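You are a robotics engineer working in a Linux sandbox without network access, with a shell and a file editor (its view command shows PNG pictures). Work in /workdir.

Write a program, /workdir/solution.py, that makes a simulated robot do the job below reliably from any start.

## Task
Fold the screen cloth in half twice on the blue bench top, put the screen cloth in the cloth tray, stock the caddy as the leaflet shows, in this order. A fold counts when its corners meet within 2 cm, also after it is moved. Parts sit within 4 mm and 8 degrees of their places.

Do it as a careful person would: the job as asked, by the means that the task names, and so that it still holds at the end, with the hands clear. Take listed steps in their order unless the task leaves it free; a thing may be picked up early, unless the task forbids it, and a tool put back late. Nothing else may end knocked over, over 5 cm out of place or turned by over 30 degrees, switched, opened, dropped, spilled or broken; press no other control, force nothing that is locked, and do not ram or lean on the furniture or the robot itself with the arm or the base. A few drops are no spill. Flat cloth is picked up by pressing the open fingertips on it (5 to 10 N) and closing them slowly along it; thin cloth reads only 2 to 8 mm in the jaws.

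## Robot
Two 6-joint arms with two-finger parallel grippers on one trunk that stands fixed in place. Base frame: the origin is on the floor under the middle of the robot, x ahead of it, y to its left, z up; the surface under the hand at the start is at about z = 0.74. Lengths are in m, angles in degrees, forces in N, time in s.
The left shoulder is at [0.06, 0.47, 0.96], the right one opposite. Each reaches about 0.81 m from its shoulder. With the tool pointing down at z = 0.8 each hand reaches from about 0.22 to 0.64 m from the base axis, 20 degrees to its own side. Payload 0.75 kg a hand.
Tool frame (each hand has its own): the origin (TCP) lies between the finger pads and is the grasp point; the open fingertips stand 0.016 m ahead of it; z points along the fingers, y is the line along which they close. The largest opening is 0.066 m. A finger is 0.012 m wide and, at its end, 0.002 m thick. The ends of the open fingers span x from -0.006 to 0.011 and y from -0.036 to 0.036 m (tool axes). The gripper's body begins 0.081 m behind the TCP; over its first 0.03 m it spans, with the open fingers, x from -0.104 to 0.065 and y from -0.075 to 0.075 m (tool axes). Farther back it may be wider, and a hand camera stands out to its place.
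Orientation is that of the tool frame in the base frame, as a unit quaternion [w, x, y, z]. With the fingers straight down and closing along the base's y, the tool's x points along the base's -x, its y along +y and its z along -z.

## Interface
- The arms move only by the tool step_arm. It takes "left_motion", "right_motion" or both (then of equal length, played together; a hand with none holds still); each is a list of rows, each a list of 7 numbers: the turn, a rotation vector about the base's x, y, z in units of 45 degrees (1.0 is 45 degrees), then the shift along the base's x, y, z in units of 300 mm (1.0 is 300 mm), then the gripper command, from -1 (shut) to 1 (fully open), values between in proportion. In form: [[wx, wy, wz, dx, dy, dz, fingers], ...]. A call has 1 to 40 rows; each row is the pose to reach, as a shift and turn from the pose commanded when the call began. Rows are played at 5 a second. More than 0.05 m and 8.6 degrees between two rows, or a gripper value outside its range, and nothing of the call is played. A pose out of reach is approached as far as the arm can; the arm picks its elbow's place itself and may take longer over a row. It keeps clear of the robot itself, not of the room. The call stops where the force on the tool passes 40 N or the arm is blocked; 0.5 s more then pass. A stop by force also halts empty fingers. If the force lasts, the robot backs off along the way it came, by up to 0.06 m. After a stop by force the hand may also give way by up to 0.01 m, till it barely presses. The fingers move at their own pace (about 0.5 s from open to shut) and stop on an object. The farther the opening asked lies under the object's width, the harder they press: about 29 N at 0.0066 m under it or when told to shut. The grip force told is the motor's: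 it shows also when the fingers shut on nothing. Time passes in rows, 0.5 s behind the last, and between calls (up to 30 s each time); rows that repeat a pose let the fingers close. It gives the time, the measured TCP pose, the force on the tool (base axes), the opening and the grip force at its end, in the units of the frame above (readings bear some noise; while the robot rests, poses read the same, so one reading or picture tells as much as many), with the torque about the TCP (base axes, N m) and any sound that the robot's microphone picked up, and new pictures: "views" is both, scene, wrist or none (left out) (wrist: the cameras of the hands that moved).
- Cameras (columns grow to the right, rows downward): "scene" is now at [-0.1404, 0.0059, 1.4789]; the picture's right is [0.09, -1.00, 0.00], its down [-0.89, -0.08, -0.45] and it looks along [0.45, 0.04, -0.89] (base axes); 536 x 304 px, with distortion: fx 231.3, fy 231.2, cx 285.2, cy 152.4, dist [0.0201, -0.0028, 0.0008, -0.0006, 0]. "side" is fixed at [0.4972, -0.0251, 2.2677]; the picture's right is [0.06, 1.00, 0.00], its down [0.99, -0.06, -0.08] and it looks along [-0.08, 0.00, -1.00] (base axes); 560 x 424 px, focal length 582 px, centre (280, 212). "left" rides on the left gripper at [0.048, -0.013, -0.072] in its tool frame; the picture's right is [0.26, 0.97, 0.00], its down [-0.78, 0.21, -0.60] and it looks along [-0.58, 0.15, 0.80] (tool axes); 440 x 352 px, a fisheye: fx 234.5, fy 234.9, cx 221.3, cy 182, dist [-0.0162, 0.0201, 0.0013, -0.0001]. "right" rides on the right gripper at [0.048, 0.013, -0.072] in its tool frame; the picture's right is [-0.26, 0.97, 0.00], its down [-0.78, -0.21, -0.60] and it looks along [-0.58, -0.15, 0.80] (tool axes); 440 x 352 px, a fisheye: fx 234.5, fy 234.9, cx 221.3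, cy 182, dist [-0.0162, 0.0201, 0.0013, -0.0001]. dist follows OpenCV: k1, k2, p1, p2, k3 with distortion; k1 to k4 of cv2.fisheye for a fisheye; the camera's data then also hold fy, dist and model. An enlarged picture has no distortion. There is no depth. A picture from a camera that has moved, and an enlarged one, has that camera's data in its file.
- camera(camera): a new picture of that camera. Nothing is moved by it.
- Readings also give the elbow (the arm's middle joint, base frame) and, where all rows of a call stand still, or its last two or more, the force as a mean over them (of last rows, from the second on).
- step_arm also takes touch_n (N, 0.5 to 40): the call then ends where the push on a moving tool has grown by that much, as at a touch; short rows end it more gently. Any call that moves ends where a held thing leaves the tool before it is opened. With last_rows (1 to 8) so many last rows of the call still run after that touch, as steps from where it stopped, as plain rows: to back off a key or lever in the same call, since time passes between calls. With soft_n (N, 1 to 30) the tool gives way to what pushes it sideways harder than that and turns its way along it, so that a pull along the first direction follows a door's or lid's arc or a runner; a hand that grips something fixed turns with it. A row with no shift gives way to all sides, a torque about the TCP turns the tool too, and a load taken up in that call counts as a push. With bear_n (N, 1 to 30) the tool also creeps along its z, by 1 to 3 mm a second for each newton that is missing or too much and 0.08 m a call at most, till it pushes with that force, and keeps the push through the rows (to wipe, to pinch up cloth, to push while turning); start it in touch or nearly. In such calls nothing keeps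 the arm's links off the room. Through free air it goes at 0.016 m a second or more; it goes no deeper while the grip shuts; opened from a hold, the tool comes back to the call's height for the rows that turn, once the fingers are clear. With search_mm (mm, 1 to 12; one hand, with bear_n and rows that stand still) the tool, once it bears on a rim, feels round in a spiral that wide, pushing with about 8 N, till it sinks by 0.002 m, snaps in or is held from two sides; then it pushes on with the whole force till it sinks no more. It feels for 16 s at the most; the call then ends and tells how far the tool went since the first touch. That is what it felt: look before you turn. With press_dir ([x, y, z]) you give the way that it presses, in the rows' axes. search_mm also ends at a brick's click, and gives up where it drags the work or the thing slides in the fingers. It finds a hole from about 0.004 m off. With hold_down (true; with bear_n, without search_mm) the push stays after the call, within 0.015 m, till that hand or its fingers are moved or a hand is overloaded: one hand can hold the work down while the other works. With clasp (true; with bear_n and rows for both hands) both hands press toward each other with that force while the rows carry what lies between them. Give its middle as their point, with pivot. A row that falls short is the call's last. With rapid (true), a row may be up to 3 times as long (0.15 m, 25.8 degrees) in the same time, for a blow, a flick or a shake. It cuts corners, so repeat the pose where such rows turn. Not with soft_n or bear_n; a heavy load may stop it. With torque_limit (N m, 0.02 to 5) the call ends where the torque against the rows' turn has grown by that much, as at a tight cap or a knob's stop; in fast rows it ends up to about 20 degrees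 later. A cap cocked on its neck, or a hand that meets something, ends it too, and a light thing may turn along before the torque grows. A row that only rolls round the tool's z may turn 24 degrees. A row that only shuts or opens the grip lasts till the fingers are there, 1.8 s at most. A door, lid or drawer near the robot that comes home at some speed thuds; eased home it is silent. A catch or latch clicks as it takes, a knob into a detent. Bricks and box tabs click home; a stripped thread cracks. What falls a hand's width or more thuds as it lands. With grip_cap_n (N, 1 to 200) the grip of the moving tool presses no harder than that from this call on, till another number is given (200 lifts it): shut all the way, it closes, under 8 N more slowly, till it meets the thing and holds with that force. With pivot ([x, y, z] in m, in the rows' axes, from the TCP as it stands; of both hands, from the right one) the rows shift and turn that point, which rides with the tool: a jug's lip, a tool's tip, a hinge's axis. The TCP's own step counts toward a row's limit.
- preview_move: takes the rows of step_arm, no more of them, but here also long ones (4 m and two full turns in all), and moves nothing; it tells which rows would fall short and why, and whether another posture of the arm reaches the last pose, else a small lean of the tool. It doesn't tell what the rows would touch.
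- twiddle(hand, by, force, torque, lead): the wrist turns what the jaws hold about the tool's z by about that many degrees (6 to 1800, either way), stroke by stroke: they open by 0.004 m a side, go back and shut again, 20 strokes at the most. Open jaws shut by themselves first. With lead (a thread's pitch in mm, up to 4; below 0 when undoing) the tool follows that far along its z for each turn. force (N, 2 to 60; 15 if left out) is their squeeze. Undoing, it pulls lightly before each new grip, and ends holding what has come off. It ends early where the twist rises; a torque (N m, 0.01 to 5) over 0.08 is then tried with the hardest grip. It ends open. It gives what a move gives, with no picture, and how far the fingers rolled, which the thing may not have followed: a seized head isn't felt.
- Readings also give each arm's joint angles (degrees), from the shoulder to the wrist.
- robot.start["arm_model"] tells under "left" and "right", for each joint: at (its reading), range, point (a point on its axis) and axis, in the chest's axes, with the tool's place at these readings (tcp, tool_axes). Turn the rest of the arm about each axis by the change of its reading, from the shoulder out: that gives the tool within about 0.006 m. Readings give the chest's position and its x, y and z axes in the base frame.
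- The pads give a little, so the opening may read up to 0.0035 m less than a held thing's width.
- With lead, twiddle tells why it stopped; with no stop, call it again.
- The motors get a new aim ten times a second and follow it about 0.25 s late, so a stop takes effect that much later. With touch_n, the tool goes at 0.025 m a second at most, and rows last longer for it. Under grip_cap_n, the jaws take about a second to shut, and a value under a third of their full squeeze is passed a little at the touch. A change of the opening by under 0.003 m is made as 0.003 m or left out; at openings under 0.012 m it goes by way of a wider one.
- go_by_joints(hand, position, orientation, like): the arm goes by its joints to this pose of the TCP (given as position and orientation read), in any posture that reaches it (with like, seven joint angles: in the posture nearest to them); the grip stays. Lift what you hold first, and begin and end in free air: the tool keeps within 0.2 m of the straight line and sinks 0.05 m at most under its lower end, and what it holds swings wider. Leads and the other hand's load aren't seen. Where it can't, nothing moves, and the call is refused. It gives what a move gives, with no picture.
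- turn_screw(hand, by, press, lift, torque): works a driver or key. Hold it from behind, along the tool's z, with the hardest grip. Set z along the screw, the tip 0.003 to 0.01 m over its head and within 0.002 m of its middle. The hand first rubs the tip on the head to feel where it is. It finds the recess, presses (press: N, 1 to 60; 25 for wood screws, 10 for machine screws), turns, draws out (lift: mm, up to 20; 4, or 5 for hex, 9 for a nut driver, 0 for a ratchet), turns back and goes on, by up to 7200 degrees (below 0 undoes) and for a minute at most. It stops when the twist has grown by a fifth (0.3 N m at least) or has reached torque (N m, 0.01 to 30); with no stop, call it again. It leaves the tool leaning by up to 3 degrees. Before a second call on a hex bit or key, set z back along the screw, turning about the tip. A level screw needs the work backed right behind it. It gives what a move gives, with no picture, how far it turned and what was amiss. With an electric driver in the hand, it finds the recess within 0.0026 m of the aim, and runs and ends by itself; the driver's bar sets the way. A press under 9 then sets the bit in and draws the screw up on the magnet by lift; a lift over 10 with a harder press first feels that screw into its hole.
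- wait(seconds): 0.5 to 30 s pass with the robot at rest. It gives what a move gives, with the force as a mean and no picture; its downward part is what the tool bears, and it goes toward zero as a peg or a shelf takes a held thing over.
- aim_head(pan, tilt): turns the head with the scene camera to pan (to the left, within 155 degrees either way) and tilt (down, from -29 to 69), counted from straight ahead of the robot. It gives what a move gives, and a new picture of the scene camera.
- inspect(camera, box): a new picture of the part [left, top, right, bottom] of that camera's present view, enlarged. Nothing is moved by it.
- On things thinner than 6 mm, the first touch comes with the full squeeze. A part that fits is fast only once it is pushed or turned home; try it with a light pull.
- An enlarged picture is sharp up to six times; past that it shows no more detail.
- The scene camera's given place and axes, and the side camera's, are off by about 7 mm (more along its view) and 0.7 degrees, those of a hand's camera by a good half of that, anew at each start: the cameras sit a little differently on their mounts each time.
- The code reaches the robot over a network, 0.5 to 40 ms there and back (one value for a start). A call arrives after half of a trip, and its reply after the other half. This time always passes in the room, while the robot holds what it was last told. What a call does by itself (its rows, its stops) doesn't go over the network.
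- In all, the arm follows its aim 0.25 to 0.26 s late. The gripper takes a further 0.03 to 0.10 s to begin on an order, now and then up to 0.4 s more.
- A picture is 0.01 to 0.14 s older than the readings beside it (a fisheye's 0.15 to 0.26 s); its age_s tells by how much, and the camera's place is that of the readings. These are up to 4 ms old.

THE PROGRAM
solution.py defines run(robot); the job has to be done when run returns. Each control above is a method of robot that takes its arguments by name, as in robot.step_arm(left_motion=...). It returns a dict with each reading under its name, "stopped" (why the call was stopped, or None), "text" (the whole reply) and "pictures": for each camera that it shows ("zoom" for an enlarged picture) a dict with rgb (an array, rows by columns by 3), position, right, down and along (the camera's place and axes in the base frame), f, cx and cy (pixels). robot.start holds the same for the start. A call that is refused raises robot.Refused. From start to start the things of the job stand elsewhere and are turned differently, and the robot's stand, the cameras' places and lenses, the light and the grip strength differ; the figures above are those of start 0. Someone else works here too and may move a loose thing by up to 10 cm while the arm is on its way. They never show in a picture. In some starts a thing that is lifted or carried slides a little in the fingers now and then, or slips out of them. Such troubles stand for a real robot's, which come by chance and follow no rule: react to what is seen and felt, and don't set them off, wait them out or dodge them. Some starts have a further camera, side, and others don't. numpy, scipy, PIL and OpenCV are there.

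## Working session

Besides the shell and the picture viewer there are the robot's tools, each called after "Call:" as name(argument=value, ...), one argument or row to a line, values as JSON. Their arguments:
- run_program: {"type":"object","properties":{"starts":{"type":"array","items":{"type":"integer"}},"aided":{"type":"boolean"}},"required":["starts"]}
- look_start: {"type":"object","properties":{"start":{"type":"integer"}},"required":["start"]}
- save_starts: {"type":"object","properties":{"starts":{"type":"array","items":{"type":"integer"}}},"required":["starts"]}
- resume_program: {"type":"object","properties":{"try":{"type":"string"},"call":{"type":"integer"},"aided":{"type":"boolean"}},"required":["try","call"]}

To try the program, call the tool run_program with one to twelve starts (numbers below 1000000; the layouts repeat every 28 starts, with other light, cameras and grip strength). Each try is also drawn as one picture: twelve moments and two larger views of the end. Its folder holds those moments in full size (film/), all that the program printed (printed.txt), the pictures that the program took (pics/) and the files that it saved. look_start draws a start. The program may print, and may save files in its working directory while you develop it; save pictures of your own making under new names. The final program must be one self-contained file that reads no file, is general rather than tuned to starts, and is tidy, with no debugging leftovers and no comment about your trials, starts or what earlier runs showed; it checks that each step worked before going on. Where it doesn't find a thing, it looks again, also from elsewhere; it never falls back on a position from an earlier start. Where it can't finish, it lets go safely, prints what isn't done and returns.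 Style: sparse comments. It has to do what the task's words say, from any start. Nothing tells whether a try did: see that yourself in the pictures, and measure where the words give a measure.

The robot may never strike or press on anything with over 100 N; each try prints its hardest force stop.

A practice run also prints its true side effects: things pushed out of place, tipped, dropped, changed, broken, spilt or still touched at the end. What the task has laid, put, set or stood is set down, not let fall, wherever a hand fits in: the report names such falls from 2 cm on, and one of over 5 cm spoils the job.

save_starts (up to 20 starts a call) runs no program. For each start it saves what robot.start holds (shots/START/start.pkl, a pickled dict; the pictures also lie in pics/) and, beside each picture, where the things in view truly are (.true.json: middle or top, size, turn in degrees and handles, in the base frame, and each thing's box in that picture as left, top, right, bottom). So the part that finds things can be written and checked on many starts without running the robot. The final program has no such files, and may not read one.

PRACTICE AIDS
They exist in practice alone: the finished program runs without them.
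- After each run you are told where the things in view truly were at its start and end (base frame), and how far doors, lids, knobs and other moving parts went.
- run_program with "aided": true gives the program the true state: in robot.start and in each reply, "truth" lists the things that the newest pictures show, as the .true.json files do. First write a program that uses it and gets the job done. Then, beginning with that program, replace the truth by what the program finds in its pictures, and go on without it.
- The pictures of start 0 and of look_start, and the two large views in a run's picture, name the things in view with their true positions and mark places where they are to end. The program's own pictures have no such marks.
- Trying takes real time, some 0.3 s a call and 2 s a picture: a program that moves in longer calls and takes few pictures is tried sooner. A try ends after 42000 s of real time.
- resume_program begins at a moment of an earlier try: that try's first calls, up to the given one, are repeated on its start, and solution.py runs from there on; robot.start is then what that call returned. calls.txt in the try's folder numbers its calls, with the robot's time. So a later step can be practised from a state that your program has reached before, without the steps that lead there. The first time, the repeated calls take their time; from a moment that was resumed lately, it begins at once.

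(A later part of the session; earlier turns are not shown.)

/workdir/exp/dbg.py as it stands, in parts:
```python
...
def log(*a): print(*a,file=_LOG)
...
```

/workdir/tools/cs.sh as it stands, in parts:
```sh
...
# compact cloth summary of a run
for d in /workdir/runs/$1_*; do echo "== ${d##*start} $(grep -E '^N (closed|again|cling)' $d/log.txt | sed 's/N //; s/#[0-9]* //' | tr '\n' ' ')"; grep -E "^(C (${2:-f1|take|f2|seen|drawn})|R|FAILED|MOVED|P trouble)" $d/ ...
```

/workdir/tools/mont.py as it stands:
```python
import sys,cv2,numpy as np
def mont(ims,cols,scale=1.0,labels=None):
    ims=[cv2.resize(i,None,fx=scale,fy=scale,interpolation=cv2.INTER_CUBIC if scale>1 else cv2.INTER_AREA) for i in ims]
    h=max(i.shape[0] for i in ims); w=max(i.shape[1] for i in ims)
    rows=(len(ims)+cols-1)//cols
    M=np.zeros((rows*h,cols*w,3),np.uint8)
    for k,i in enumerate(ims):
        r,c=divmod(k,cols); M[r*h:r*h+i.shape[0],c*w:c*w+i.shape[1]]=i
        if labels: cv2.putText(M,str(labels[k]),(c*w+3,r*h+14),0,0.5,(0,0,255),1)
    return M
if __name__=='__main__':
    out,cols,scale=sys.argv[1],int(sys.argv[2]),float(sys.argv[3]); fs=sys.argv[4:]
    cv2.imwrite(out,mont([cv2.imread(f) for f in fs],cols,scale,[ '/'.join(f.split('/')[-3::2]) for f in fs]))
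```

```bash
cd /workdir; for d in runs/326_*; do echo == ${d##*/}; sed -n '/^C seen/,$p' $d/log.txt | grep -E "^(C|STOP|SAVE hold|FAILED)" | grep -v "C land\|end$" | sed 's/ top [0-9]* / /' | cut -c1-130; done
```

```text
== 326_start511
C seen #103 (-0 14 0) (4 2 4) (-12 -4 18) max 28 c3 (150 54 0) [152.6  69.5] [-16.2 -18.3]
C hold #120 (1 14 0) (5 3 4) (-10 -0 18) max 25 c3 (71 59 0) 3.2 24.2
SAVE hold 123
C w21 #124 (-1 14 0) (5 4 3) (-13 2 18) max 25 c3 (75 59 0) 3.2 10.6
C w60 #126 (-1 14 0) (5 3 4) (-12 1 18) max 25 c3 (74 57 0) 3.2 10.3
C w164 #130 (-0 14 0) (5 3 4) (-13 2 18) max 25 c3 (77 50 0) 3.2 10.3
C w390 #132 (-0 13 0) (4 3 4) (-17 6 18) max 26 c3 (79 55 4) 3.2 9.7
C tray #140 (-0 13 0) (4 4 4) (-18 7 18) max 26 c3 (80 54 4) 
C pressed #146 (1 13 1) (4 4 4) (-17 7 20) max 27 c3 (79 54 3) [-1.3 -0.6] 5.2 30.2 8.0
C stroked #149 (-0 13 1) (4 3 4) (-7 6 17) max 19 c3 (77 55 3) [6.1 2. ] 4.2 14.0 8.3
C nudged #152 (1 13 0) (5 4 4) (-10 6 19) max 23 c3 (78 55 4) 8.0
C pressed #158 (1 13 1) (4 3 2) (-9 7 16) max 20 c3 (78 55 3) [-0.6  0.7] 4.0 30.2 4.9
C stroked #161 (2 13 1) (4 3 2) (-5 6 18) max 20 c3 (76 53 3) [ 5.8 -1.1] 3.4 12.6 5.0
C nudged #164 (1 13 0) (4 2 4) (-8 5 20) max 23 c3 (81 54 4) 5.0
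C pressed #171 (1 14 2) (4 3 2) (-11 6 23) max 26 c3 (81 53 3) [-1.3 -0.2] 3.7 30.2 2.6
C stroked #174 (2 13 1) (4 2 3) (-6 5 22) max 24 c3 (80 54 3) [5.4 0.5] 3.8 13.3 2.9
C nudged #177 (2 13 0) (4 2 4) (-5 5 20) max 23 c3 (85 53 4) 2.5
== 326_start521
C seen #101 (6 3 2) (13 -2 16) (9 -7 18) max 22 c3 (148 64 0) [161.6  69.8] [ -4.2 -13.8]
C hold #117 (6 4 2) (13 -2 16) (9 -6 18) max 21 c3 (61 68 0) 13.4 5.9
SAVE hold 120
C w21 #121 (5 3 2) (9 -8 17) (5 -12 19) max 23 c3 (67 60 0) 5.1 10.2
C w61 #123 (6 3 2) (8 -10 17) (4 -12 19) max 23 c3 (72 50 0) 5.1 10.1
C w172 #127 (6 3 2) (7 -10 17) (3 -12 18) max 22 c3 (74 42 0) 5.1 10.2
C w397 #129 (3 2 2) (5 -11 17) (1 -11 19) max 22 c3 (76 46 4) 4.8 9.8
C tray #137 (3 3 2) (5 -10 17) (3 -11 18) max 21 c3 (73 47 4) 
== 326_start523
C seen #104 (3 6 1) (12 -1 16) (9 -5 17) max 20 c3 (148 61 0) [159.4  68.1] [ -4.2 -12.8]
C hold #121 (3 6 1) (11 -0 17) (7 -4 18) max 20 c3 (62 67 0) 11.2 8.9
SAVE hold 124
C w17 #125 (2 6 2) (3 -2 16) (1 -4 18) max 19 c3 (60 66 0) 4.0 11.5
C w51 #127 (3 6 2) (4 -1 16) (2 -4 18) max 19 c3 (58 62 0) 4.0 11.9
C w164 #131 (3 6 2) (4 -1 16) (1 -3 18) max 19 c3 (66 55 0) 4.0 11.4
C w383 #133 (2 4 2) (3 -2 17) (-0 -4 19) max 19 c3 (63 67 4) 4.0 11.1
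C tray #141 (2 4 1) (3 -2 17) (-0 -4 19) max 20 c3 (58 67 4) 
== 326_start528
C seen #107 (2 11 1) (9 4 15) (3 2 16) max 18 c3 (152 52 0) [160.7  67.3] [ -5. -14.]
C hold #123 (2 10 1) (10 3 16) (2 3 16) max 19 c3 (66 59 0) 13.7 8.5
SAVE hold 126
C cap10 13.5 #128 (2 10 1) (9 3 16) (1 3 16) max 19 c3 (67 59 0) 13.7 7.9
C cap200 6.7 #130 (1 11 1) (9 4 16) (-1 5 16) max 19 c3 (68 58 0) 6.7 28.0
C w19 #133 (2 9 1) (4 3 15) (-6 4 16) max 17 c3 (63 52 0) 3.8 8.6
C w58 #135 (3 10 1) (5 2 16) (-4 5 16) max 17 c3 (62 43 0) 3.8 8.4
C w177 #139 (4 9 1) (5 1 16) (-3 5 16) max 17 c3 (66 43 0) 3.8 8.5
C w410 #141 (2 8 2) (2 1 15) (-6 4 17) max 18 c3 (65 55 4) 3.8 8.4
C tray #149 (2 8 2) (3 1 15) (-5 4 17) max 18 c3 (63 55 4) 
C pressed #155 (2 8 1) (8 -0 1) (-5 5 18) max 22 c3 (63 55 3) [ 0.2 -0.6] 5.2 29.7 8.0
C stroked #158 (2 8 1) (8 -0 1) (3 4 19) max 20 c3 (61 55 3) [ 7.6 -0.3] 4.3 12.1 8.4
C nudged #161 (2 8 2) (7 -0 9) (2 2 19) max 19 c3 (64 55 4) 8.0
== 326_start533
C seen #107 (6 3 2) (9 -6 11) (5 -10 16) max 20 c3 (147 65 0) [155.  71.] [ -4. -16.]
C hold #123 (6 3 2) (9 -6 11) (4 -8 16) max 18 c3 (66 68 0) 14.3 8.0
SAVE hold 126
C w15 #127 (6 3 2) (9 -6 11) (5 -8 16) max 19 c3 (69 68 0) 4.9 9.9
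C w45 #129 (6 4 2) (10 -5 11) (6 -8 16) max 19 c3 (64 68 0) 4.9 9.7
C w152 #133 (6 2 2) (10 -7 11) (7 -9 16) max 20 c3 (68 61 0) 4.9 9.5
C w368 #135 (7 2 2) (14 -7 11) (10 -9 17) max 22 c3 (66 68 4) 4.9 9.7
C tray #143 (7 2 2) (13 -7 11) (9 -9 17) max 21 c3 (67 68 4) 
== 326_start539
C seen #108 (5 3 2) (15 -1 9) (5 -2 15) max 18 c3 (150 58 0) [162.9  64.1] [-8.7 -8.3]
C hold #126 (4 3 2) (14 -1 9) (2 -1 15) max 17 c3 (63 68 0) 10.6 8.0
SAVE hold 129
C w23 #130 (4 3 2) (12 -2 10) (-4 -0 15) max 17 c3 (59 68 0) 4.0 8.4
C w64 #132 (4 3 2) (13 -2 10) (-3 -0 15) max 17 c3 (58 65 0) 4.0 9.0
C w174 #136 (4 3 2) (13 -3 10) (-3 1 15) max 17 c3 (63 60 0) 4.0 8.3
C w405 #138 (2 3 2) (10 -2 10) (-7 3 16) max 19 c3 (67 59 4) 4.0 8.3
C tray #146 (3 3 2) (10 -2 10) (-7 3 16) max 19 c3 (67 59 4) 
C pressed #152 (2 3 1) (12 -2 1) (-6 4 15) max 24 c3 (67 59 3) [-0.5 -1.9] 4.2 30.1 8.2
C stroked #155 (2 3 1) (11 -2 1) (5 3 18) max 19 c3 (66 59 3) [7.1 0.3] 3.3 12.6 8.2
C nudged #158 (2 3 2) (11 -1 7) (3 2 19) max 19 c3 (69 58 4) 8.0
== 326_start548
C seen #145 (3 6 2) (29 -3 0) (13 -7 17) max 29 c3 (147 61 0) [174.7  61.3] [-13.5  -4.3]
C hold #161 (4 7 2) (30 -2 0) (17 -5 16) max 30 c3 (47 74 0) 12.2 8.8
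SAVE hold 164
C cap10 12.2 #166 (3 7 2) (30 -2 0) (17 -5 16) max 30 c3 (48 74 0) 12.2 9.3
C cap200 9.3 #169 (4 7 2) (30 -2 0) (17 -5 16) max 30 c3 (49 74 0) 9.3 24.7
C w20 #172 (2 6 2) (30 -2 0) (20 -4 16) max 30 c3 (39 69 0) 4.2 9.2
C w58 #174 (3 6 2) (31 -4 0) (21 -4 16) max 31 c3 (41 60 0) 4.2 8.8
C w180 #178 (4 6 2) (31 -9 0) (21 -8 16) max 32 c3 (49 59 0) 3.8 8.4
C w411 #180 (5 2 2) (38 -13 0) (28 -12 15) max 40 c3 (46 70 4) 3.8 8.3
C tray #188 (5 3 2) (38 -12 0) (28 -12 15) max 40 c3 (44 70 4) 
== 326_start552
C seen #103 (5 7 1) (13 0 16) (9 -5 18) max 21 c3 (145 61 0) [158.   69.9] [ -3.8 -13.8]
C hold #119 (5 6 2) (12 -1 15) (9 -5 17) max 20 c3 (63 64 0) 13.3 7.2
SAVE hold 122
C cap10 11.8 #124 (5 5 2) (12 -2 15) (9 -5 17) max 20 c3 (64 64 0) 11.8 7.8
C cap200 5.6 #126 (5 6 2) (12 -2 16) (9 -5 17) max 20 c3 (65 63 0) 5.6 23.9
C w23 #129 (5 6 2) (6 -2 16) (2 -5 18) max 20 c3 (58 65 0) 4.4 9.1
C w64 #131 (5 5 2) (6 -2 16) (2 -5 18) max 19 c3 (60 62 0) 4.4 9.1
C w176 #135 (5 5 2) (6 -3 16) (2 -5 17) max 18 c3 (63 59 0) 4.4 9.0
C w405 #137 (5 4 2) (4 -3 15) (1 -4 18) max 18 c3 (61 67 4) 4.4 8.9
C tray #145 (5 4 2) (5 -3 15) (1 -5 18) max 19 c3 (59 67 4) 
== 326_start556
C seen #101 (5 5 1) (15 -0 14) (5 -2 17) max 21 c3 (144 67 0) [158.1  73.6] [ -8.7 -10.5]
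C hold #117 (6 4 2) (17 -2 13) (6 -3 17) max 22 c3 (61 66 0) 11.7 10.7
SAVE hold 120
C cap10 11.7 #122 (6 4 2) (17 -2 13) (6 -3 17) max 22 c3 (61 66 0) 11.7 10.4
C cap200 9.2 #125 (6 4 2) (17 -2 13) (6 -3 17) max 22 c3 (61 66 0) 9.2 32.6
C w18 #128 (7 4 2) (10 -2 15) (-2 -1 18) max 19 c3 (73 65 0) 10.6 10.5
C w55 #130 (6 4 2) (10 -2 15) (-2 -2 18) max 19 c3 (70 63 0) 10.6 9.7
C cap10 10.6 #134 (7 2 2) (10 -4 15) (-2 -0 18) max 19 c3 (41 67 0) 10.6 10.0
C cap200 7.8 #137 (7 2 2) (9 -4 15) (-2 -0 18) max 18 c3 (39 68 0) 7.8 33.0
C w170 #140 (7 4 2) (9 -2 15) (-4 1 18) max 20 c3 (75 59 0) 10.3 10.5
C w396 #142 (4 4 2) (6 -1 14) (-9 1 18) max 21 c3 (75 66 4) 10.2 10.2
C tray #150 (4 4 2) (6 0 14) (-6 2 17) max 18 c3 (56 64 4) 
C pressed #156 (3 4 1) (8 0 1) (-5 2 17) max 21 c3 (57 65 3) [0.1 0.8] 5.3 29.5 7.9
C stroked #159 (3 3 1) (9 -1 1) (3 1 19) max 19 c3 (56 64 3) [ 7. -1.] 4.4 14.3 8.3
C nudged #162 (4 4 2) (8 0 10) (1 0 18) max 18 c3 (59 64 4) 8.0
== 326_start559
C seen #98 (2 7 1) (12 -2 15) (5 -3 17) max 19 c3 (145 62 0) [156.9  71.6] [ -7. -13.]
C hold #114 (2 6 1) (10 -3 14) (3 -2 17) max 18 c3 (65 64 0) 15.2 9.1
SAVE hold 117
C w22 #118 (2 7 1) (2 -3 15) (-1 -2 17) max 19 c3 (58 63 0) 4.6 10.6
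C w63 #120 (2 6 1) (2 -4 15) (0 -2 17) max 18 c3 (58 61 0) 4.6 10.2
C w175 #124 (3 5 1) (2 -5 15) (-0 -3 17) max 18 c3 (63 54 0) 4.4 10.2
C w404 #126 (4 4 2) (4 -6 14) (1 -5 19) max 20 c3 (62 63 4) 4.4 9.9
C tray #134 (4 4 2) (5 -6 14) (0 -5 18) max 19 c3 (60 63 4) 
== 326_start577
C seen #124 (-15 27 0) (-12 9 17) (-29 12 8) max 33 c3 (151 61 0) [149.   88.8] [-27.3 -14. ]
C hold #140 (-14 27 0) (-12 9 17) (-30 13 8) max 34 c3 (77 46 0) 13.6 8.6
SAVE hold 143
C w21 #144 (-17 25 0) (-14 8 17) (-40 16 9) max 44 c3 (70 48 0) 4.1 8.9
C w59 #146 (-16 25 0) (-14 8 17) (-39 16 9) max 43 c3 (69 49 0) 4.1 8.8
C w168 #150 (-15 26 0) (-14 9 17) (-38 18 8) max 43 c3 (71 44 0) 3.7 8.8
C w395 #152 (-15 26 0) (-14 11 17) (-36 20 8) max 42 c3 (72 42 4) 3.7 8.4
C tray #160 (-16 26 0) (-14 11 17) (-35 20 8) max 41 c3 (70 42 4) 
C pressed #166 (-16 27 0) (-12 11 12) (-35 20 7) max 41 c3 (71 43 4) [-0.9  1.9] 5.5 29.2 7.8
C stroked #169 (-14 26 0) (-10 11 12) (-23 19 6) max 30 c3 (66 43 4) [ 4.9 -0.5] 4.7 12.9 8.1
C nudged #172 (-16 27 0) (-14 12 16) (-26 20 8) max 34 c3 (69 42 4) 8.0
C pressed #178 (-16 27 0) (-8 10 0) (-25 19 5) max 32 c3 (69 43 4) [0.8 1. ] 4.9 29.2 4.9
C stroked #181 (-11 27 0) (-7 10 1) (-12 18 4) max 29 c3 (65 41 4) [ 5.9 -1.8] 4.3 12.9 4.9
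C nudged #184 (-14 28 0) (-9 12 11) (-20 18 7) max 31 c3 (70 40 4) 5.0
C pressed #190 (-14 27 0) (-8 10 1) (-19 17 3) max 30 c3 (69 40 4) [-0.2 -0.7] 3.7 30.3 2.6
C stroked #193 (-1 25 0) (-13 15 1) (-19 21 15) max 32 c3 (72 35 4) [6.4 0.8] 3.9 15.3 2.8
STOP call 196 stopped in row 3 (left hand): the held thing left the tool; the commanded pose is now the measured one
FAILED #196 an arm was held up on its way
== 326_start579
C seen #100 (4 3 2) (11 -6 15) (8 -8 18) max 21 c3 (147 58 0) [157.9  63.6] [ -4.  -14.3]
C hold #116 (4 5 2) (11 -5 16) (6 -6 18) max 20 c3 (65 70 0) 13.2 7.9
SAVE hold 119
C w17 #120 (3 4 2) (4 -6 16) (1 -6 19) max 20 c3 (62 68 0) 4.1 11.0
C w52 #122 (3 4 2) (5 -6 16) (2 -6 19) max 20 c3 (62 63 0) 4.0 11.6
C w165 #126 (4 3 2) (4 -6 16) (2 -6 18) max 19 c3 (66 59 0) 3.8 11.4
C w386 #128 (2 3 2) (3 -5 16) (-1 -5 19) max 20 c3 (65 69 4) 3.8 11.2
C tray #136 (2 3 2) (3 -5 16) (-2 -4 19) max 20 c3 (62 69 4) 
```

```bash
cd /workdir; grep -H "SAVE tray\|SAVE strip" runs/326_*/log.txt | tr '\n' ' '; for d in runs/326_*; do echo == ${d##*/}; sed -n '/^N pinch/,/^C seen/p' $d/log.txt | grep -vE "^(N hang|N laid|SAVE|C tap|C seen|N cling)" | sed 's/ top [0-9]* / /' | cut -c1-130; done | awk '/^==/{k=($2~/511|548|577|523|559/)} k||/^==|C take|N near|N closed/'
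```

```text
runs/326_start511/log.txt:SAVE strip 59 runs/326_start511/log.txt:SAVE tray 140 runs/326_start521/log.txt:SAVE strip 56 runs/326_start521/log.txt:SAVE tray 137 runs/326_start523/log.txt:SAVE strip 60 runs/326_start523/log.txt:SAVE tray 141 runs/326_start528/log.txt:SAVE strip 65 runs/326_start528/log.txt:SAVE tray 149 runs/326_start533/log.txt:SAVE strip 66 runs/326_start533/log.txt:SAVE tray 143 runs/326_start539/log.txt:SAVE strip 58 runs/326_start539/log.txt:SAVE tray 146 runs/326_start548/log.txt:SAVE strip 62 runs/326_start548/log.txt:SAVE tray 188 runs/326_start552/log.txt:SAVE strip 60 runs/326_start552/log.txt:SAVE tray 145 runs/326_start556/log.txt:SAVE strip 58 runs/326_start556/log.txt:SAVE tray 150 runs/326_start559/log.txt:SAVE strip 58 runs/326_start559/log.txt:SAVE tray 134 runs/326_start577/log.txt:SAVE strip 62 runs/326_start577/log.txt:SAVE tray 160 runs/326_start579/log.txt:SAVE strip 59 runs/326_start579/log.txt:SAVE tray 136 == 326_start511
N pinch #48 [0.0025, 0.0025] [ 0.8 -0.2] [-0.9 -0.2] -0.0 2.3
C f1 #57 (6 9 0) (4 9 2) c3,c2 (150 53) (-147 61) [-146.7   69.6] [157.6  63. ] [nan 6.6]
N near #61 [-146.    69.7] -10.0
N land #67 [-5.2  4.6] -4.7 3.0 3.1
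C f1 #68 (6 9 0) (-3 9 23) c3,c2 (150 53) (-123 60) 12.2
N closed #71 5.4
N lifted #73 2.5
C take #75 (1 14 0) (-1 -6 32) c3,c2 (150 53) (-70 56) 2.5 0.0
C far #78 (-0 14 0) (0 -6 32) c3,c2 (150 54) (48 50) [157.6  63. ] [151.3  68.1]
C held #81 (-0 14 0) (-36 -8 40) (-35 -3 9) max 58 c3 (150 54 0) [-36.  -21.7]
C f2 #90 (-0 14 0) (4 1 4) (-12 -4 19) max 29 c3 (150 54 0) 
== 326_start521
N near #58 [-148.5   68.7] -7.0
N closed #67 8.8
C take #74 (4 4 1) (-0 3 5) c3,c2 (148 64) (-67 64) 4.0 0.0
== 326_start523
N pinch #49 [0.0024, 0.0024] [ 0.5 -0.5] [-1.5 -0.4] 3.0 1.6
C f1 #58 (4 6 1) (3 7 2) c3,c2 (147 61) (-151 60) [-150.2   67.7] [152.9  68.1] [nan 4.7]
N near #62 [-150.3   66.2] -12.4
N land #70 [-5.5  4.2] None 2.5 3.0
C f1 #71 (4 6 1) (-4 4 9) c3,c2 (147 61) (-126 61) 12.5
N closed #74 9.5
STOP call 75 stopped in row 4 (left hand): the held thing left the tool; the commanded pose is now the measured one
N firm #75 4.2
N lifted #77 4.2
C take #79 (3 6 1) (0 6 4) c3,c2 (147 61) (-74 56) 4.2 0.0
C far #82 (3 6 1) (-1 6 3) c3,c2 (147 61) (36 56) [152.9  68.1] [152.7  66.3]
C held #85 (4 6 2) (-25 -3 15) (-25 -8 11) max 33 c3 (147 61 0) [-29. -23.]
C f2 #94 (3 6 1) (11 -1 18) (8 -5 19) max 22 c3 (148 61 0) 
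== 326_start528
N near #67 [-149.5   67.7] -9.0
N closed #76 6.3
C take #80 (1 11 1) (-0 6 4) c3,c2 (148 54) (-69 62) 4.9 0.0
== 326_start533
N near #68 [-151.9   72.7] -7.6
N closed #77 9.5
C take #82 (6 3 2) (0 2 15) c3,c2 (147 65) (-73 64) 6.6 0.0
== 326_start539
N near #60 [-146.2   67.5] -4.2
N closed #70 9.7
C take #77 (4 3 2) (-1 2 15) c3,c2 (151 57) (-67 65) 6.1 0.0
== 326_start548
N pinch #51 [0.0026, 0.0026] [ 1.6 -1. ] [-0.5 -0.3] -0.0 -0.5
C f1 #60 (4 7 1) (3 4 2) c3,c2 (147 61) (-152 62) [-149.6   68.1] [151.9  69.1] [nan 2.6]
N near #64 [-149.    66.6] -7.7
N land #69 [-5.   4.8] None 2.8 2.8
C f1 #70 (2 8 1) (-4 2 29) c3,c2 (147 61) (-124 63) 12.8
N closed #73 4.8
N lifted #75 2.9
C take #77 (2 8 1) (0 -1 32) c3,c2 (147 61) (-72 60) 2.9 0.0
C far #80 (3 8 1) (-1 -0 32) c3,c2 (146 61) (38 62) [151.9  69.1] [151.   68.8]
C held #83 (3 8 1) (-33 -5 42) (-33 -4 10) max 56 c3 (147 61 1) [-35.6 -21.8]
C f2 #132 (3 6 2) (29 -3 0) (12 -7 17) max 29 c3 (147 61 0) 
== 326_start552
N near #62 [-150.2   70.5] -7.5
N closed #71 5.9
C take #75 (5 7 1) (-0 8 4) c3,c2 (145 61) (-74 61) 4.4 0.0
== 326_start556
N near #60 [-153.1   69.5] -9.4
N closed #70 6.5
C take #74 (3 7 1) (-0 2 7) c3,c2 (143 67) (-75 65) 4.3 0.0
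== 326_start559
N pinch #47 [0.0024, 0.0023] [ 1.1 -0.6] [-1.5 -0.9] -0.0 0.9
C f1 #56 (4 7 1) (3 4 2) c3,c2 (147 60) (-151 66) [-150.1   71.6] [152.2  68. ] [nan 4.9]
N near #60 [-149.6   70.1] -7.4
N land #66 [-5.8  3.9] None 3.5 2.9
C f1 #67 (3 6 1) (-3 2 9) c3,c2 (147 61) (-127 66) 13.0
STOP call 70 stopped in row 6 (left hand): the held thing left the tool; the commanded pose is now the measured one
N closed #70 6.1
N lifted #72 4.4
C take #74 (2 7 1) (-0 4 6) c3,c2 (145 62) (-74 62) 4.4 0.0
C far #77 (2 7 1) (-0 5 6) c3,c2 (145 62) (37 59) [152.2  68. ] [150.4  69.1]
C held #80 (2 7 1) (-27 -0 15) (-27 -5 9) max 33 c3 (145 62 1) [-29.8 -20.6]
C f2 #89 (3 7 1) (9 -3 17) (4 -4 19) max 21 c3 (145 62 0) 
== 326_start577
N pinch #51 [0.0024, 0.0024] [ 0.2 -0.8] [-0.1 -1.3] -0.0 2.3
C f1 #60 (4 3 2) (2 3 2) c3,c2 (151 61) (-146 67) [-146.1   71.8] [156.6  66.2] [nan 7.6]
N near #64 [-146.5   70.3] -7.4
N land #70 [-4.7  4. ] None 4.8 3.0
C f1 #71 (4 4 1) (-3 3 11) c3,c2 (151 61) (-120 66) 12.9
STOP call 74 stopped in row 7 (left hand): the held thing left the tool; the commanded pose is now the measured one
N closed #74 6.5
STOP call 75 stopped in row 2 (left hand): the held thing left the tool; the commanded pose is now the measured one
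N lifted #77 2.4
C take #79 (-2 7 2) (64 36 66) c3,c2 (151 61) (-131 31) 2.4 1.0
C f1 #83 (-8 17 0) (0 -2 3) c3,c2 (151 61) (-143 66) 0.0
N near #86 [-145.5   68.8] -7.0
N land #91 [-5.5  3.1] None 4.9 3.1
C f1 #92 (-8 17 0) (-7 4 0) c3,c2 (151 61) (-113 61) 12.2
N closed #95 5.4
N lifted #97 3.4
C take #99 (-15 27 0) (-1 7 -1) c3,c2 (151 61) (-65 60) 3.4 0.0
C far #102 (-15 27 0) (-1 7 -2) c3,c2 (151 61) (51 57) [156.6  66.2] [139.3  86. ]
C held #105 (-15 27 0) (-49 11 18) (-48 4 19) max 54 c3 (151 61 0) [-36.5 -20.7]
C f2 #114 (-16 27 0) (-13 9 17) (-29 12 9) max 33 c3 (151 61 0) 
== 326_start579
N near #61 [-150.2   66. ] -7.1
N closed #70 7.8
C take #74 (4 4 2) (-0 4 5) c3,c2 (147 58) (-75 62) 4.3 0.0
```

```bash
cd /workdir && cat > tools/tk3.py <<'EOF'
import sys,re,glob,numpy as np
P=lambda l:[[int(x) for x in p.split()] for p in re.findall(r'\(([-\d ]*)\)',l)]
rows=[]
for d in sorted(glob.glob('/workdir/runs/*_start*')):
    r=int(d.split('/')[-1][:3])
    if r<int(sys.argv[1]) or r in (321,322): continue
    try: L=open(d+'/log.txt').read().split('\n')
    except: continue
    i=[k for k,l in enumerate(L) if l.startswith('SAVE strip')]
    if not i: continue
    f=P(L[i[0]-1]); R=L[i[0]:]
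    g=lambda t:[l for l in R if l.startswith(t)]
    if not g('N lifted'): continue
    k=R.index(g('C f1')[0]); land=[l for l in R[:k] if l.startswith('N land')][-1]; m=P(R[k]); e=R.index(g('N lifted')[0])
    tk=R[e+1] if R[e+1].startswith('C take') else (R[e+2] if R[e+2].startswith('C take') else '')
    seq=' '.join(l.split()[1][0]+l.split()[-1] if l[0]=='N' else 'S' for l in R[k+1:e+1])
    near=g('N near'); lw=near[0].split()[-1] if near else ''
    rows.append((m[1][2],'%d_%s far%s st%s low %s land %s | mid%s dc2 %d | %s | %s %s n%d'%(r,d[-3:],f[0][:2],f[1][:2],lw,' '.join(land.replace('[',' ').replace(']',' ').split()[3:]),m[1],m[3][0]-f[3][0],seq,P(tk)[:2] if tk else '',tk.split()[-1] if tk else '',len(g('N lifted')))))
for r in sorted(rows): print(r[1].replace(',',''))
EOF
python3 tools/tk3.py 278
```

```text
297_555 far[5 6] st[4 6] low -10.3 land -5. 3.6 None 4.4 3.3 | mid[-4 6 4] dc2 29 | c5.1 l4.2 | [[0 10 -1] [-1 7 3]] 0.0 n1
323_361 far[4 12] st[3 9] low -11.2 land -5.5 4.4 None 4.6 3.1 | mid[-6 7 4] dc2 28 | c7.0 l6.9 | [[4 12 0] [0 9 7]] 0.0 n1
279_530 far[4 5] st[2 3] low 68.1] land -5.3 3.8 None 3.3 3.0 | mid[6 7 5] dc2 12 | c6.7 S l4.1 | [[-14 17 -1] [-1 -8 5]] 0.0 n1
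300_575 far[6 6] st[5 9] low -13.0 land -4.3 3.8 None 3.5 3.0 | mid[-7 7 5] dc2 28 | c7.3 l5.0 | [[4 7 1] [0 9 4]] 0.0 n1
279_528 far[4 3] st[2 3] low 66.9] land -5.3 3.4 None 4.4 2.9 | mid[2 2 6] dc2 20 | c6.7 l5.0 | [[1 5 1] [-1 -1 8]] 0.0 n1
291_523 far[4 6] st[2 6] low 65.9] land -4.7 4. None 2.2 3.2 | mid[-5 5 6] dc2 26 | c6.6 l4.8 | [[3 7 1] [0 7 5]] 0.0 n1
326_528 far[4 10] st[2 5] low -9.0 land -5.8 4.3 None 4.9 3.0 | mid[-6 5 6] dc2 29 | S c6.3 l4.9 | [[1 11 1] [0 6 4]] 0.0 n1
297_506 far[4 9] st[2 6] low -10.0 land -4.8 2.3 None 3.8 3.2 | mid[-7 3 7] dc2 27 | c6.9 l5.1 | [[2 10 0] [0 6 6]] 0.0 n1
297_532 far[5 7] st[3 9] low -9.4 land -5. 2.7 None 3.9 3.3 | mid[-3 7 7] dc2 28 | c6.8 l4.9 | [[4 7 1] [-1 8 6]] 0.0 n1
278_474 far[4 4] st[4 9] low 68.5] land -5.1 4.5 None 3.5 3.1 | mid[-4 5 8] dc2 24 | c6.7 l4.6 | [[4 5 1] [0 7 5]] 0.0 n1
278_480 far[4 8] st[2 4] low 68.8] land -5.6 3.8 None 4.3 3.4 | mid[-3 1 8] dc2 24 | c6.1 l4.7 | [[0 10 0] [0 3 6]] 0.0 n1
278_513 far[8 4] st[7 9] low 70.3] land -4.4 3.3 -3.8 4.5 3.2 | mid[5 6 8] dc2 27 | c4.0 l2.5 | [[4 7 1] [1 2 10]] 0.0 n1
279_525 far[3 8] st[2 4] low 70.2] land -4.3 4.2 None 2.0 3.0 | mid[-1 2 8] dc2 24 | S c6.3 l4.6 | [[-4 13 0] [-1 2 7]] 0.0 n1
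291_519 far[5 5] st[4 2] low 71.1] land -5.1 4.3 None 2.8 3.0 | mid[-6 1 8] dc2 28 | S c4.4 l4.6 | [[4 5 1] [-1 3 5]] 0.0 n1
292_537 far[3 10] st[3 5] low 68.8] land -5.3 4.9 None 3.6 3.2 | mid[-2 4 8] dc2 24 | c7.0 l7.0 | [[1 13 1] [0 5 6]] 0.0 n1
297_560 far[4 7] st[3 5] low -7.2 land -5.2 3. None 4.4 3.2 | mid[-4 4 8] dc2 27 | c6.9 l4.8 | [[3 9 1] [0 5 6]] 0.0 n1
311_587 far[3 6] st[1 3] low -5.5 land -4.4 2.4 None 5.9 3.0 | mid[-3 2 8] dc2 29 | c5.4 l4.3 | [[3 7 1] [0 4 7]] 0.0 n1
311_597 far[4 6] st[4 6] low -8.5 land -4.1 2.3 None 4.3 2.9 | mid[-3 5 8] dc2 26 | c7.0 l4.8 | [[4 7 1] [0 6 5]] 0.0 n1
326_556 far[3 7] st[3 4] low -9.4 land -5.4 3.3 None 5.1 3.1 | mid[-2 2 8] dc2 25 | c6.5 l4.3 | [[3 7 1] [0 2 7]] 0.0 n1
326_579 far[5 3] st[3 4] low -7.1 land -4.2 3.7 None 4.3 3.1 | mid[-4 2 8] dc2 27 | c7.8 l4.3 | [[4 4 2] [0 4 5]] 0.0 n1
278_484 far[3 10] st[3 8] low 70.9] land -4.3 3.1 None 3.5 3.2 | mid[-3 7 9] dc2 26 | c5.5 l4.2 | [[2 11 -1] [0 8 5]] 0.0 n1
278_504 far[5 4] st[3 6] low 68.] land -4.1 2.9 None 3.9 3.1 | mid[-3 3 9] dc2 25 | c6.7 l5.1 | [[5 4 2] [0 5 5]] 0.0 n1
278_506 far[5 8] st[4 6] low 68.8] land -6.1 5. None 3.7 3.0 | mid[-7 1 9] dc2 31 | c1.8 l0.0 |   n3
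291_511 far[4 7] st[2 6] low ] land -5.4 4.8 -4.7 2.6 2.9 | mid[-3 5 9] dc2 24 | c6.1 l4.3 | [[2 7 1] [0 6 6]] 0.0 n1
291_530 far[4 5] st[3 3] low 65.8] land -5. 3.8 None 3.1 3.2 | mid[-1 0 9] dc2 23 | c5.2 S S l4.1 | [[4 5 2] [-2 4 7]] 0.0 n1
292_524 far[6 6] st[5 7] low 70.1] land -4.8 3.8 None 5.7 3.3 | mid[1 1 9] dc2 30 | c5.3 l2.4 | [[1 10 1] [1 -3 9]] 0.0 n1
292_547 far[5 5] st[4 4] low 68.8] land -4.3 2.9 None 3.5 3.1 | mid[-4 4 9] dc2 28 | c5.9 l4.3 | [[5 5 2] [-1 5 6]] 0.0 n1
292_550 far[5 5] st[3 4] low 68.7] land -5.9 3.8 None 3.6 3.2 | mid[-2 2 9] dc2 23 | c6.1 l4.9 | [[2 7 1] [-1 4 5]] 0.0 n1
297_556 far[5 8] st[4 7] low -10.5 land -5.5 3.9 None 4.7 3.0 | mid[-5 5 9] dc2 27 | c6.0 l4.3 | [[2 8 1] [-1 9 6]] 0.0 n1
300_579 far[5 7] st[3 6] low -10.0 land -5.5 5.2 None 3.8 3.0 | mid[-4 5 9] dc2 25 | c6.8 l5.0 | [[3 7 1] [0 6 5]] 0.0 n1
311_537 far[4 3] st[3 2] low -3.0 land -4. 3.2 None 3.7 3.1 | mid[-4 1 9] dc2 29 | c5.3 l5.3 | [[3 3 2] [0 3 6]] 0.0 n1
311_577 far[4 3] st[3 2] low -7.8 land -5.3 3.5 None 4.8 3.3 | mid[-3 0 9] dc2 25 | c6.5 l6.1 | [[4 3 2] [-1 0 6]] 0.0 n1
311_579 far[4 3] st[2 4] low -8.3 land -4.1 3.9 None 4.0 3.2 | mid[-3 2 9] dc2 26 | c5.6 l4.0 | [[2 4 1] [-1 5 5]] 0.0 n1
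311_593 far[5 6] st[4 4] low -6.2 land -5.3 3.1 None 3.7 3.1 | mid[-4 4 9] dc2 27 | S c5.1 l4.6 | [[4 6 1] [0 6 3]] 0.0 n1
311_594 far[3 10] st[3 5] low -7.4 land -3.2 4. None 3.7 3.2 | mid[-3 4 9] dc2 27 | c6.3 l4.3 | [[3 10 -1] [0 5 3]] 0.0 n1
326_521 far[4 4] st[3 4] low -7.0 land -4. 3.2 None 4.6 3.2 | mid[-2 2 9] dc2 28 | c8.8 S f9.5 a3.5 l4.0 | [[4 4 1] [0 3 5]] 0.0 n1
326_523 far[4 6] st[3 7] low -12.4 land -5.5 4.2 None 2.5 3.0 | mid[-4 4 9] dc2 25 | c9.5 S f4.2 l4.2 | [[3 6 1] [0 6 4]] 0.0 n1
326_559 far[4 7] st[3 4] low -7.4 land -5.8 3.9 None 3.5 2.9 | mid[-3 2 9] dc2 24 | S c6.1 l4.4 | [[2 7 1] [0 4 6]] 0.0 n1
278_430 far[5 7] st[4 9] low 71.9] land -5. 3.5 None 2.4 2.9 | mid[-3 7 10] dc2 25 | c5.4 l5.4 | [[4 8 1] [1 7 6]] 0.0 n1
278_477 far[5 6] st[4 6] low 68.2] land -4.2 5. None 3.6 3.2 | mid[-3 4 10] dc2 24 | c6.4 l4.3 | [[2 8 1] [-1 5 5]] 0.0 n1
279_527 far[4 7] st[4 8] low 71.4] land -4.8 3.1 None 4.3 3.1 | mid[-4 7 10] dc2 28 | c7.8 l3.8 | [[4 8 0] [-1 6 7]] 0.0 n1
291_506 far[7 4] st[5 5] low 68.7] land -4.8 4.3 None 3.3 3.2 | mid[-5 3 10] dc2 31 | c5.5 l0.0 |   n2
291_528 far[4 9] st[3 8] low 68.9] land -6.3 4.7 None 4.4 3.1 | mid[-3 6 10] dc2 28 | c5.0 l4.9 | [[3 9 0] [0 9 6]] 0.0 n1
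291_539 far[4 11] st[3 5] low 68.8] land -5.4 3.5 None 3.0 3.0 | mid[-5 3 10] dc2 28 | c6.1 l5.6 | [[4 11 0] [-4 3 12]] 0.0 n1
300_577 far[4 4] st[3 4] low -8.5 land -3.7 4.3 None 4.4 3.2 | mid[-3 1 10] dc2 28 | c5.4 l5.4 | [[3 4 2] [0 5 5]] 0.0 n1
311_599 far[2 7] st[1 3] low -5.0 land -4.5 3. None 4.6 3.3 | mid[-3 1 10] dc2 27 | c9.0 S f5.9 l4.7 | [[-1 8 1] [-1 2 7]] 0.0 n1
311_600 far[5 6] st[4 7] low -8.7 land -5.3 5.4 None 3.8 3.2 | mid[-5 4 10] dc2 26 | S c5.8 l4.1 | [[2 7 2] [1 6 5]] 0.0 n1
326_552 far[5 7] st[2 7] low -7.5 land -5.6 4.3 None 3.7 3.2 | mid[-4 5 10] dc2 27 | c5.9 l4.4 | [[5 7 1] [0 8 4]] 0.0 n1
278_463 far[5 7] st[5 5] low ] land -4.9 3.5 None 2.7 3.1 | mid[-4 2 11] dc2 26 | c8.1 l3.6 | [[1 10 -1] [-1 2 10]] 0.0 n1
278_511 far[3 7] st[2 4] low 66.6] land -4.5 4.1 None 2.1 3.3 | mid[-4 2 11] dc2 23 | c5.0 l4.3 | [[2 8 1] [0 5 7]] 0.0 n1
278_519 far[4 6] st[4 4] low 71.9] land -4.8 4.3 None 3.2 2.8 | mid[-4 3 11] dc2 26 | c7.1 l7.1 | [[3 5 2] [-2 4 14]] 0.0 n1
279_533 far[5 3] st[2 4] low 69.4] land -5.2 5.4 None 3.9 3.0 | mid[-3 1 11] dc2 24 | c10.1 f8.0 l4.2 | [[0 5 1] [-1 3 7]] 0.0 n1
292_511 far[6 4] st[4 5] low 67.5] land -5.4 4.6 -5.2 2.7 2.7 | mid[-4 3 11] dc2 26 | c7.6 l6.1 | [[2 7 2] [0 3 7]] 0.0 n1
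292_549 far[2 12] st[-1 1] low 69.5] land -4. 3.8 None 4.8 3.4 | mid[0 -1 11] dc2 20 | c8.3 l8.3 | [[1 13 -1] [0 -1 14]] 0.0 n1
292_554 far[5 7] st[4 5] low 69.2] land -5.2 4.2 None 4.8 3.0 | mid[-4 2 11] dc2 26 | S c5.6 l4.3 | [[3 9 1] [0 4 5]] 0.0 n1
297_558 far[4 3] st[4 6] low -7.4 land -3.8 4.8 None 3.2 3.1 | mid[-3 4 11] dc2 28 | c9.9 f7.0 l7.0 | [[4 4 2] [-2 5 14]] 0.0 n1
297_563 far[6 4] st[3 2] low -3.9 land -5.1 4.2 None 3.0 3.1 | mid[-3 1 11] dc2 24 | c10.7 f7.5 l4.4 | [[4 4 2] [0 3 6]] 0.0 n1
297_564 far[4 7] st[3 5] low -7.1 land -5.3 5. None 3.6 3.0 | mid[-3 3 11] dc2 25 | S c6.1 l4.3 | [[3 8 0] [0 4 4]] 0.0 n1
311_548 far[5 3] st[3 2] low -5.1 land -5.2 5.5 None 3.0 2.9 | mid[-3 1 11] dc2 26 | c10.9 S f4.5 l4.2 | [[4 3 2] [0 2 5]] 0.0 n1
326_577 far[4 3] st[2 3] low -7.4 land -4.7 4. None 4.8 3.0 | mid[-3 3 11] dc2 26 | S c6.5 S l2.4 | [[-2 7 2] [64 36 66]] 1.0 n2
279_521 far[4 5] st[3 2] low 68.1] land -4.3 3.7 None 4.2 3.2 | mid[-4 0 12] dc2 28 | c6.6 S l4.2 | [[-3 10 1] [-1 0 6]] 0.0 n1
279_522 far[4 4] st[3 2] low 66.9] land -4.5 4.4 None 3.2 3.1 | mid[-3 0 12] dc2 27 | c6.1 l4.6 | [[3 5 1] [0 0 6]] 0.0 n1
279_524 far[6 3] st[5 4] low 71.8] land -4.8 3.3 None 5.9 3.1 | mid[-3 2 12] dc2 27 | c5.7 l5.6 | [[6 3 2] [0 5 6]] 0.0 n1
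297_559 far[4 8] st[2 1] low -3.9 land -3.9 4.4 None 4.1 3.2 | mid[-3 1 12] dc2 28 | c9.8 f8.6 a4.0 l3.8 | [[3 8 1] [0 2 6]] 0.0 n1
297_561 far[3 4] st[2 2] low -4.3 land -5.2 4. None 3.7 3.2 | mid[-3 0 12] dc2 26 | c11.2 f8.6 a5.8 l4.2 | [[3 4 2] [-1 1 6]] 0.0 n1
311_553 far[3 10] st[1 4] low -4.5 land -5.2 3.5 None 2.8 3.3 | mid[-3 3 12] dc2 28 | c11.8 f7.7 l7.7 | [[2 10 0] [69 26 70]] 1.0 n2
323_305 far[5 5] st[5 3] low -6.5 land -4. 1.7 None 4.1 3.1 | mid[-3 -1 12] dc2 25 | c7.4 l7.4 | [[3 6 1] [-2 2 15]] 0.0 n1
326_533 far[6 3] st[4 4] low -7.6 land -4. 5.2 None 4.3 3.3 | mid[-3 1 12] dc2 27 | c9.5 f8.0 l6.6 | [[6 3 2] [0 2 15]] 0.0 n1
291_480 far[4 6] st[3 3] low 67.6] land -6.1 1.9 None 4.1 3.1 | mid[2 0 13] dc2 20 | c12.8 f10.8 a9.7 l11.0 |   n2
292_539 far[5 5] st[4 5] low 68.4] land -4.9 3.7 None 3.1 3.2 | mid[-2 3 13] dc2 27 | c5.8 l4.2 | [[5 5 2] [-1 5 5]] 0.0 n1
297_551 far[5 3] st[3 3] low -5.1 land -4.4 3.9 None 3.1 2.9 | mid[-2 1 13] dc2 28 | c10.7 f7.8 l7.9 | [[5 3 2] [-1 2 16]] 0.0 n1
323_249 far[6 4] st[5 7] low -13.4 land -5. 3.2 None 5.1 3.1 | mid[-2 -2 13] dc2 30 | c8.0 l2.7 | [[4 6 1] [1 -5 13]] 0.0 n1
279_531 far[5 5] st[4 3] low 70.1] land -4.4 4.3 None 4.4 3.3 | mid[-3 -1 14] dc2 27 | c11.0 f9.1 a7.7 l7.7 | [[3 6 1] [-2 0 15]] 0.0 n1
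291_513 far[6 3] st[5 6] low 72.2] land -4.3 2.6 None 4.7 3.1 | mid[0 -3 14] dc2 27 | c5.0 l2.8 | [[5 4 2] [0 -4 20]] 0.0 n1
291_524 far[5 5] st[4 5] low 71.4] land -4.9 2.5 None 6.0 3.3 | mid[3 4 14] dc2 26 | c5.0 l3.4 | [[4 6 1] [-1 7 8]] 0.0 n1
291_525 far[2 5] st[1 3] low 68.3] land -5.6 4.2 None 1.8 2.8 | mid[-4 1 14] dc2 28 | c7.6 l7.6 | [[2 5 1] [-2 3 15]] 0.0 n1
300_587 far[3 6] st[2 3] low -6.2 land -3. 2.1 None 5.1 3.3 | mid[-3 1 14] dc2 27 | c8.6 f7.2 l7.2 | [[1 7 1] [-1 2 16]] 0.0 n1
326_539 far[4 3] st[4 3] low -4.2 land -5.4 4.4 None 2.9 2.9 | mid[-3 2 14] dc2 27 | c9.7 f8.9 a6.6 l6.2 | [[4 3 2] [-1 2 15]] 0.0 n1
291_537 far[6 4] st[5 5] low 67.5] land -4.5 2. None 3.6 3.4 | mid[-4 5 15] dc2 28 | c11.5 S f5.0 l2.7 | [[6 4 2] [1 -10 27]] 0.0 n1
292_551 far[2 9] st[-1 1] low 68.4] land -4.7 2.2 None 3.3 3.1 | mid[4 1 15] dc2 17 | c12.4 f10.7 a9.3 l10.5 |   n2
297_552 far[4 5] st[2 3] low -3.5 land -4.7 2.7 None 4.4 3.2 | mid[-3 1 15] dc2 26 | c8.5 f8.1 l7.8 | [[2 6 1] [-1 1 17]] 0.0 n1
311_524 far[4 7] st[3 2] low -5.9 land -4.5 3.1 None 5.4 3.2 | mid[-3 -2 15] dc2 27 | c12.0 f8.5 a7.8 l7.8 | [[4 7 1] [-1 1 18]] 0.0 n1
279_523 far[4 6] st[2 2] low 67.7] land -4.3 4.4 None 2.7 2.9 | mid[-5 0 17] dc2 27 | c12.1 f10.6 a6.2 l3.1 | [[5 7 1] [1 -15 20]] 0.0 n1
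279_526 far[4 8] st[3 3] low 70.8] land -4.6 3.9 None 4.5 3.2 | mid[-3 0 17] dc2 23 | c12.7 f10.8 a9.2 l10.5 |   n2
323_389 far[6 7] st[5 7] low -10.7 land -6.2 3.2 None 3.9 3.0 | mid[2 -7 17] dc2 32 | c4.8 l1.8 | [[3 9 1] [65 19 70]] 1.0 n2
279_532 far[7 6] st[4 10] low 68.2] land -5.6 4. None 4.1 3.0 | mid[-5 5 19] dc2 28 | c12.9 f11.0 a9.1 l10.6 |   n2
323_277 far[6 6] st[4 5] low -8.2 land -5.7 4. None 4.8 2.8 | mid[-4 0 22] dc2 27 | c12.4 f10.0 a4.6 l5.1 | [[2 8 1] [-1 -4 30]] 0.0 n1
326_511 far[6 9] st[4 9] low -10.0 land -5.2 4.6 -4.7 3.0 3.1 | mid[-3 9 23] dc2 24 | c5.4 l2.5 | [[1 14 0] [-1 -6 32]] 0.0 n1
323_333 far[6 3] st[5 4] low -6.6 land -5. 3.4 None 4.9 3.1 | mid[-1 2 27] dc2 25 | c5.0 l2.9 | [[5 4 2] [1 -1 32]] 0.0 n1
278_498 far[5 6] st[3 4] low 67.3] land -6.2 4. -6.3 4.2 3.1 | mid[-1 -4 28] dc2 23 | c5.4 l3.0 | [[2 8 1] [1 -6 31]] 0.0 n1
292_548 far[4 6] st[3 5] low 66.5] land -5.8 4. None 3.0 2.9 | mid[-4 2 28] dc2 29 | c4.2 l2.9 | [[2 8 1] [3 0 33]] 0.0 n1
292_553 far[6 7] st[4 6] low 67.2] land -4.3 3.4 None 2.5 3.0 | mid[0 5 28] dc2 29 | c4.3 l2.9 | [[4 8 1] [2 2 31]] 0.0 n1
326_548 far[4 7] st[3 4] low -7.7 land -5. 4.8 None 2.8 2.8 | mid[-4 2 29] dc2 28 | c4.8 l2.9 | [[2 8 1] [0 -1 32]] 0.0 n1
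292_546 far[20 17] st[2 5] low 63.5] land -4.4 2.8 None 2.1 3.1 | mid[4 3 30] dc2 28 | c4.3 l2.9 | [[20 17 0] [0 0 31]] 0.0 n1
```

```bash
cd /workdir && d=runs/326_start548; ls $d/s_0[6-9]* $d/s_1[0-3]* | sed 's/.*s_//' | tr '\n' ' '; python3 tools/mont.py /tmp/a.png 5 0.9 $(ls $d/s_08*r.png $d/s_09*r.png $d/s_1[0-3]*r.png | head -15)
```

```text
060z.png 061z.png 064l.png 069l.png 071z.png 077l.png 078z.png 080l.png 081z.png 084z.png 088r.png 092r.png 095r.png 098r.png 102r.png 105r.png 108r.png 112r.png 115r.png 118r.png 122r.png 125r.png 128r.png 133z.png 139z.png 
```

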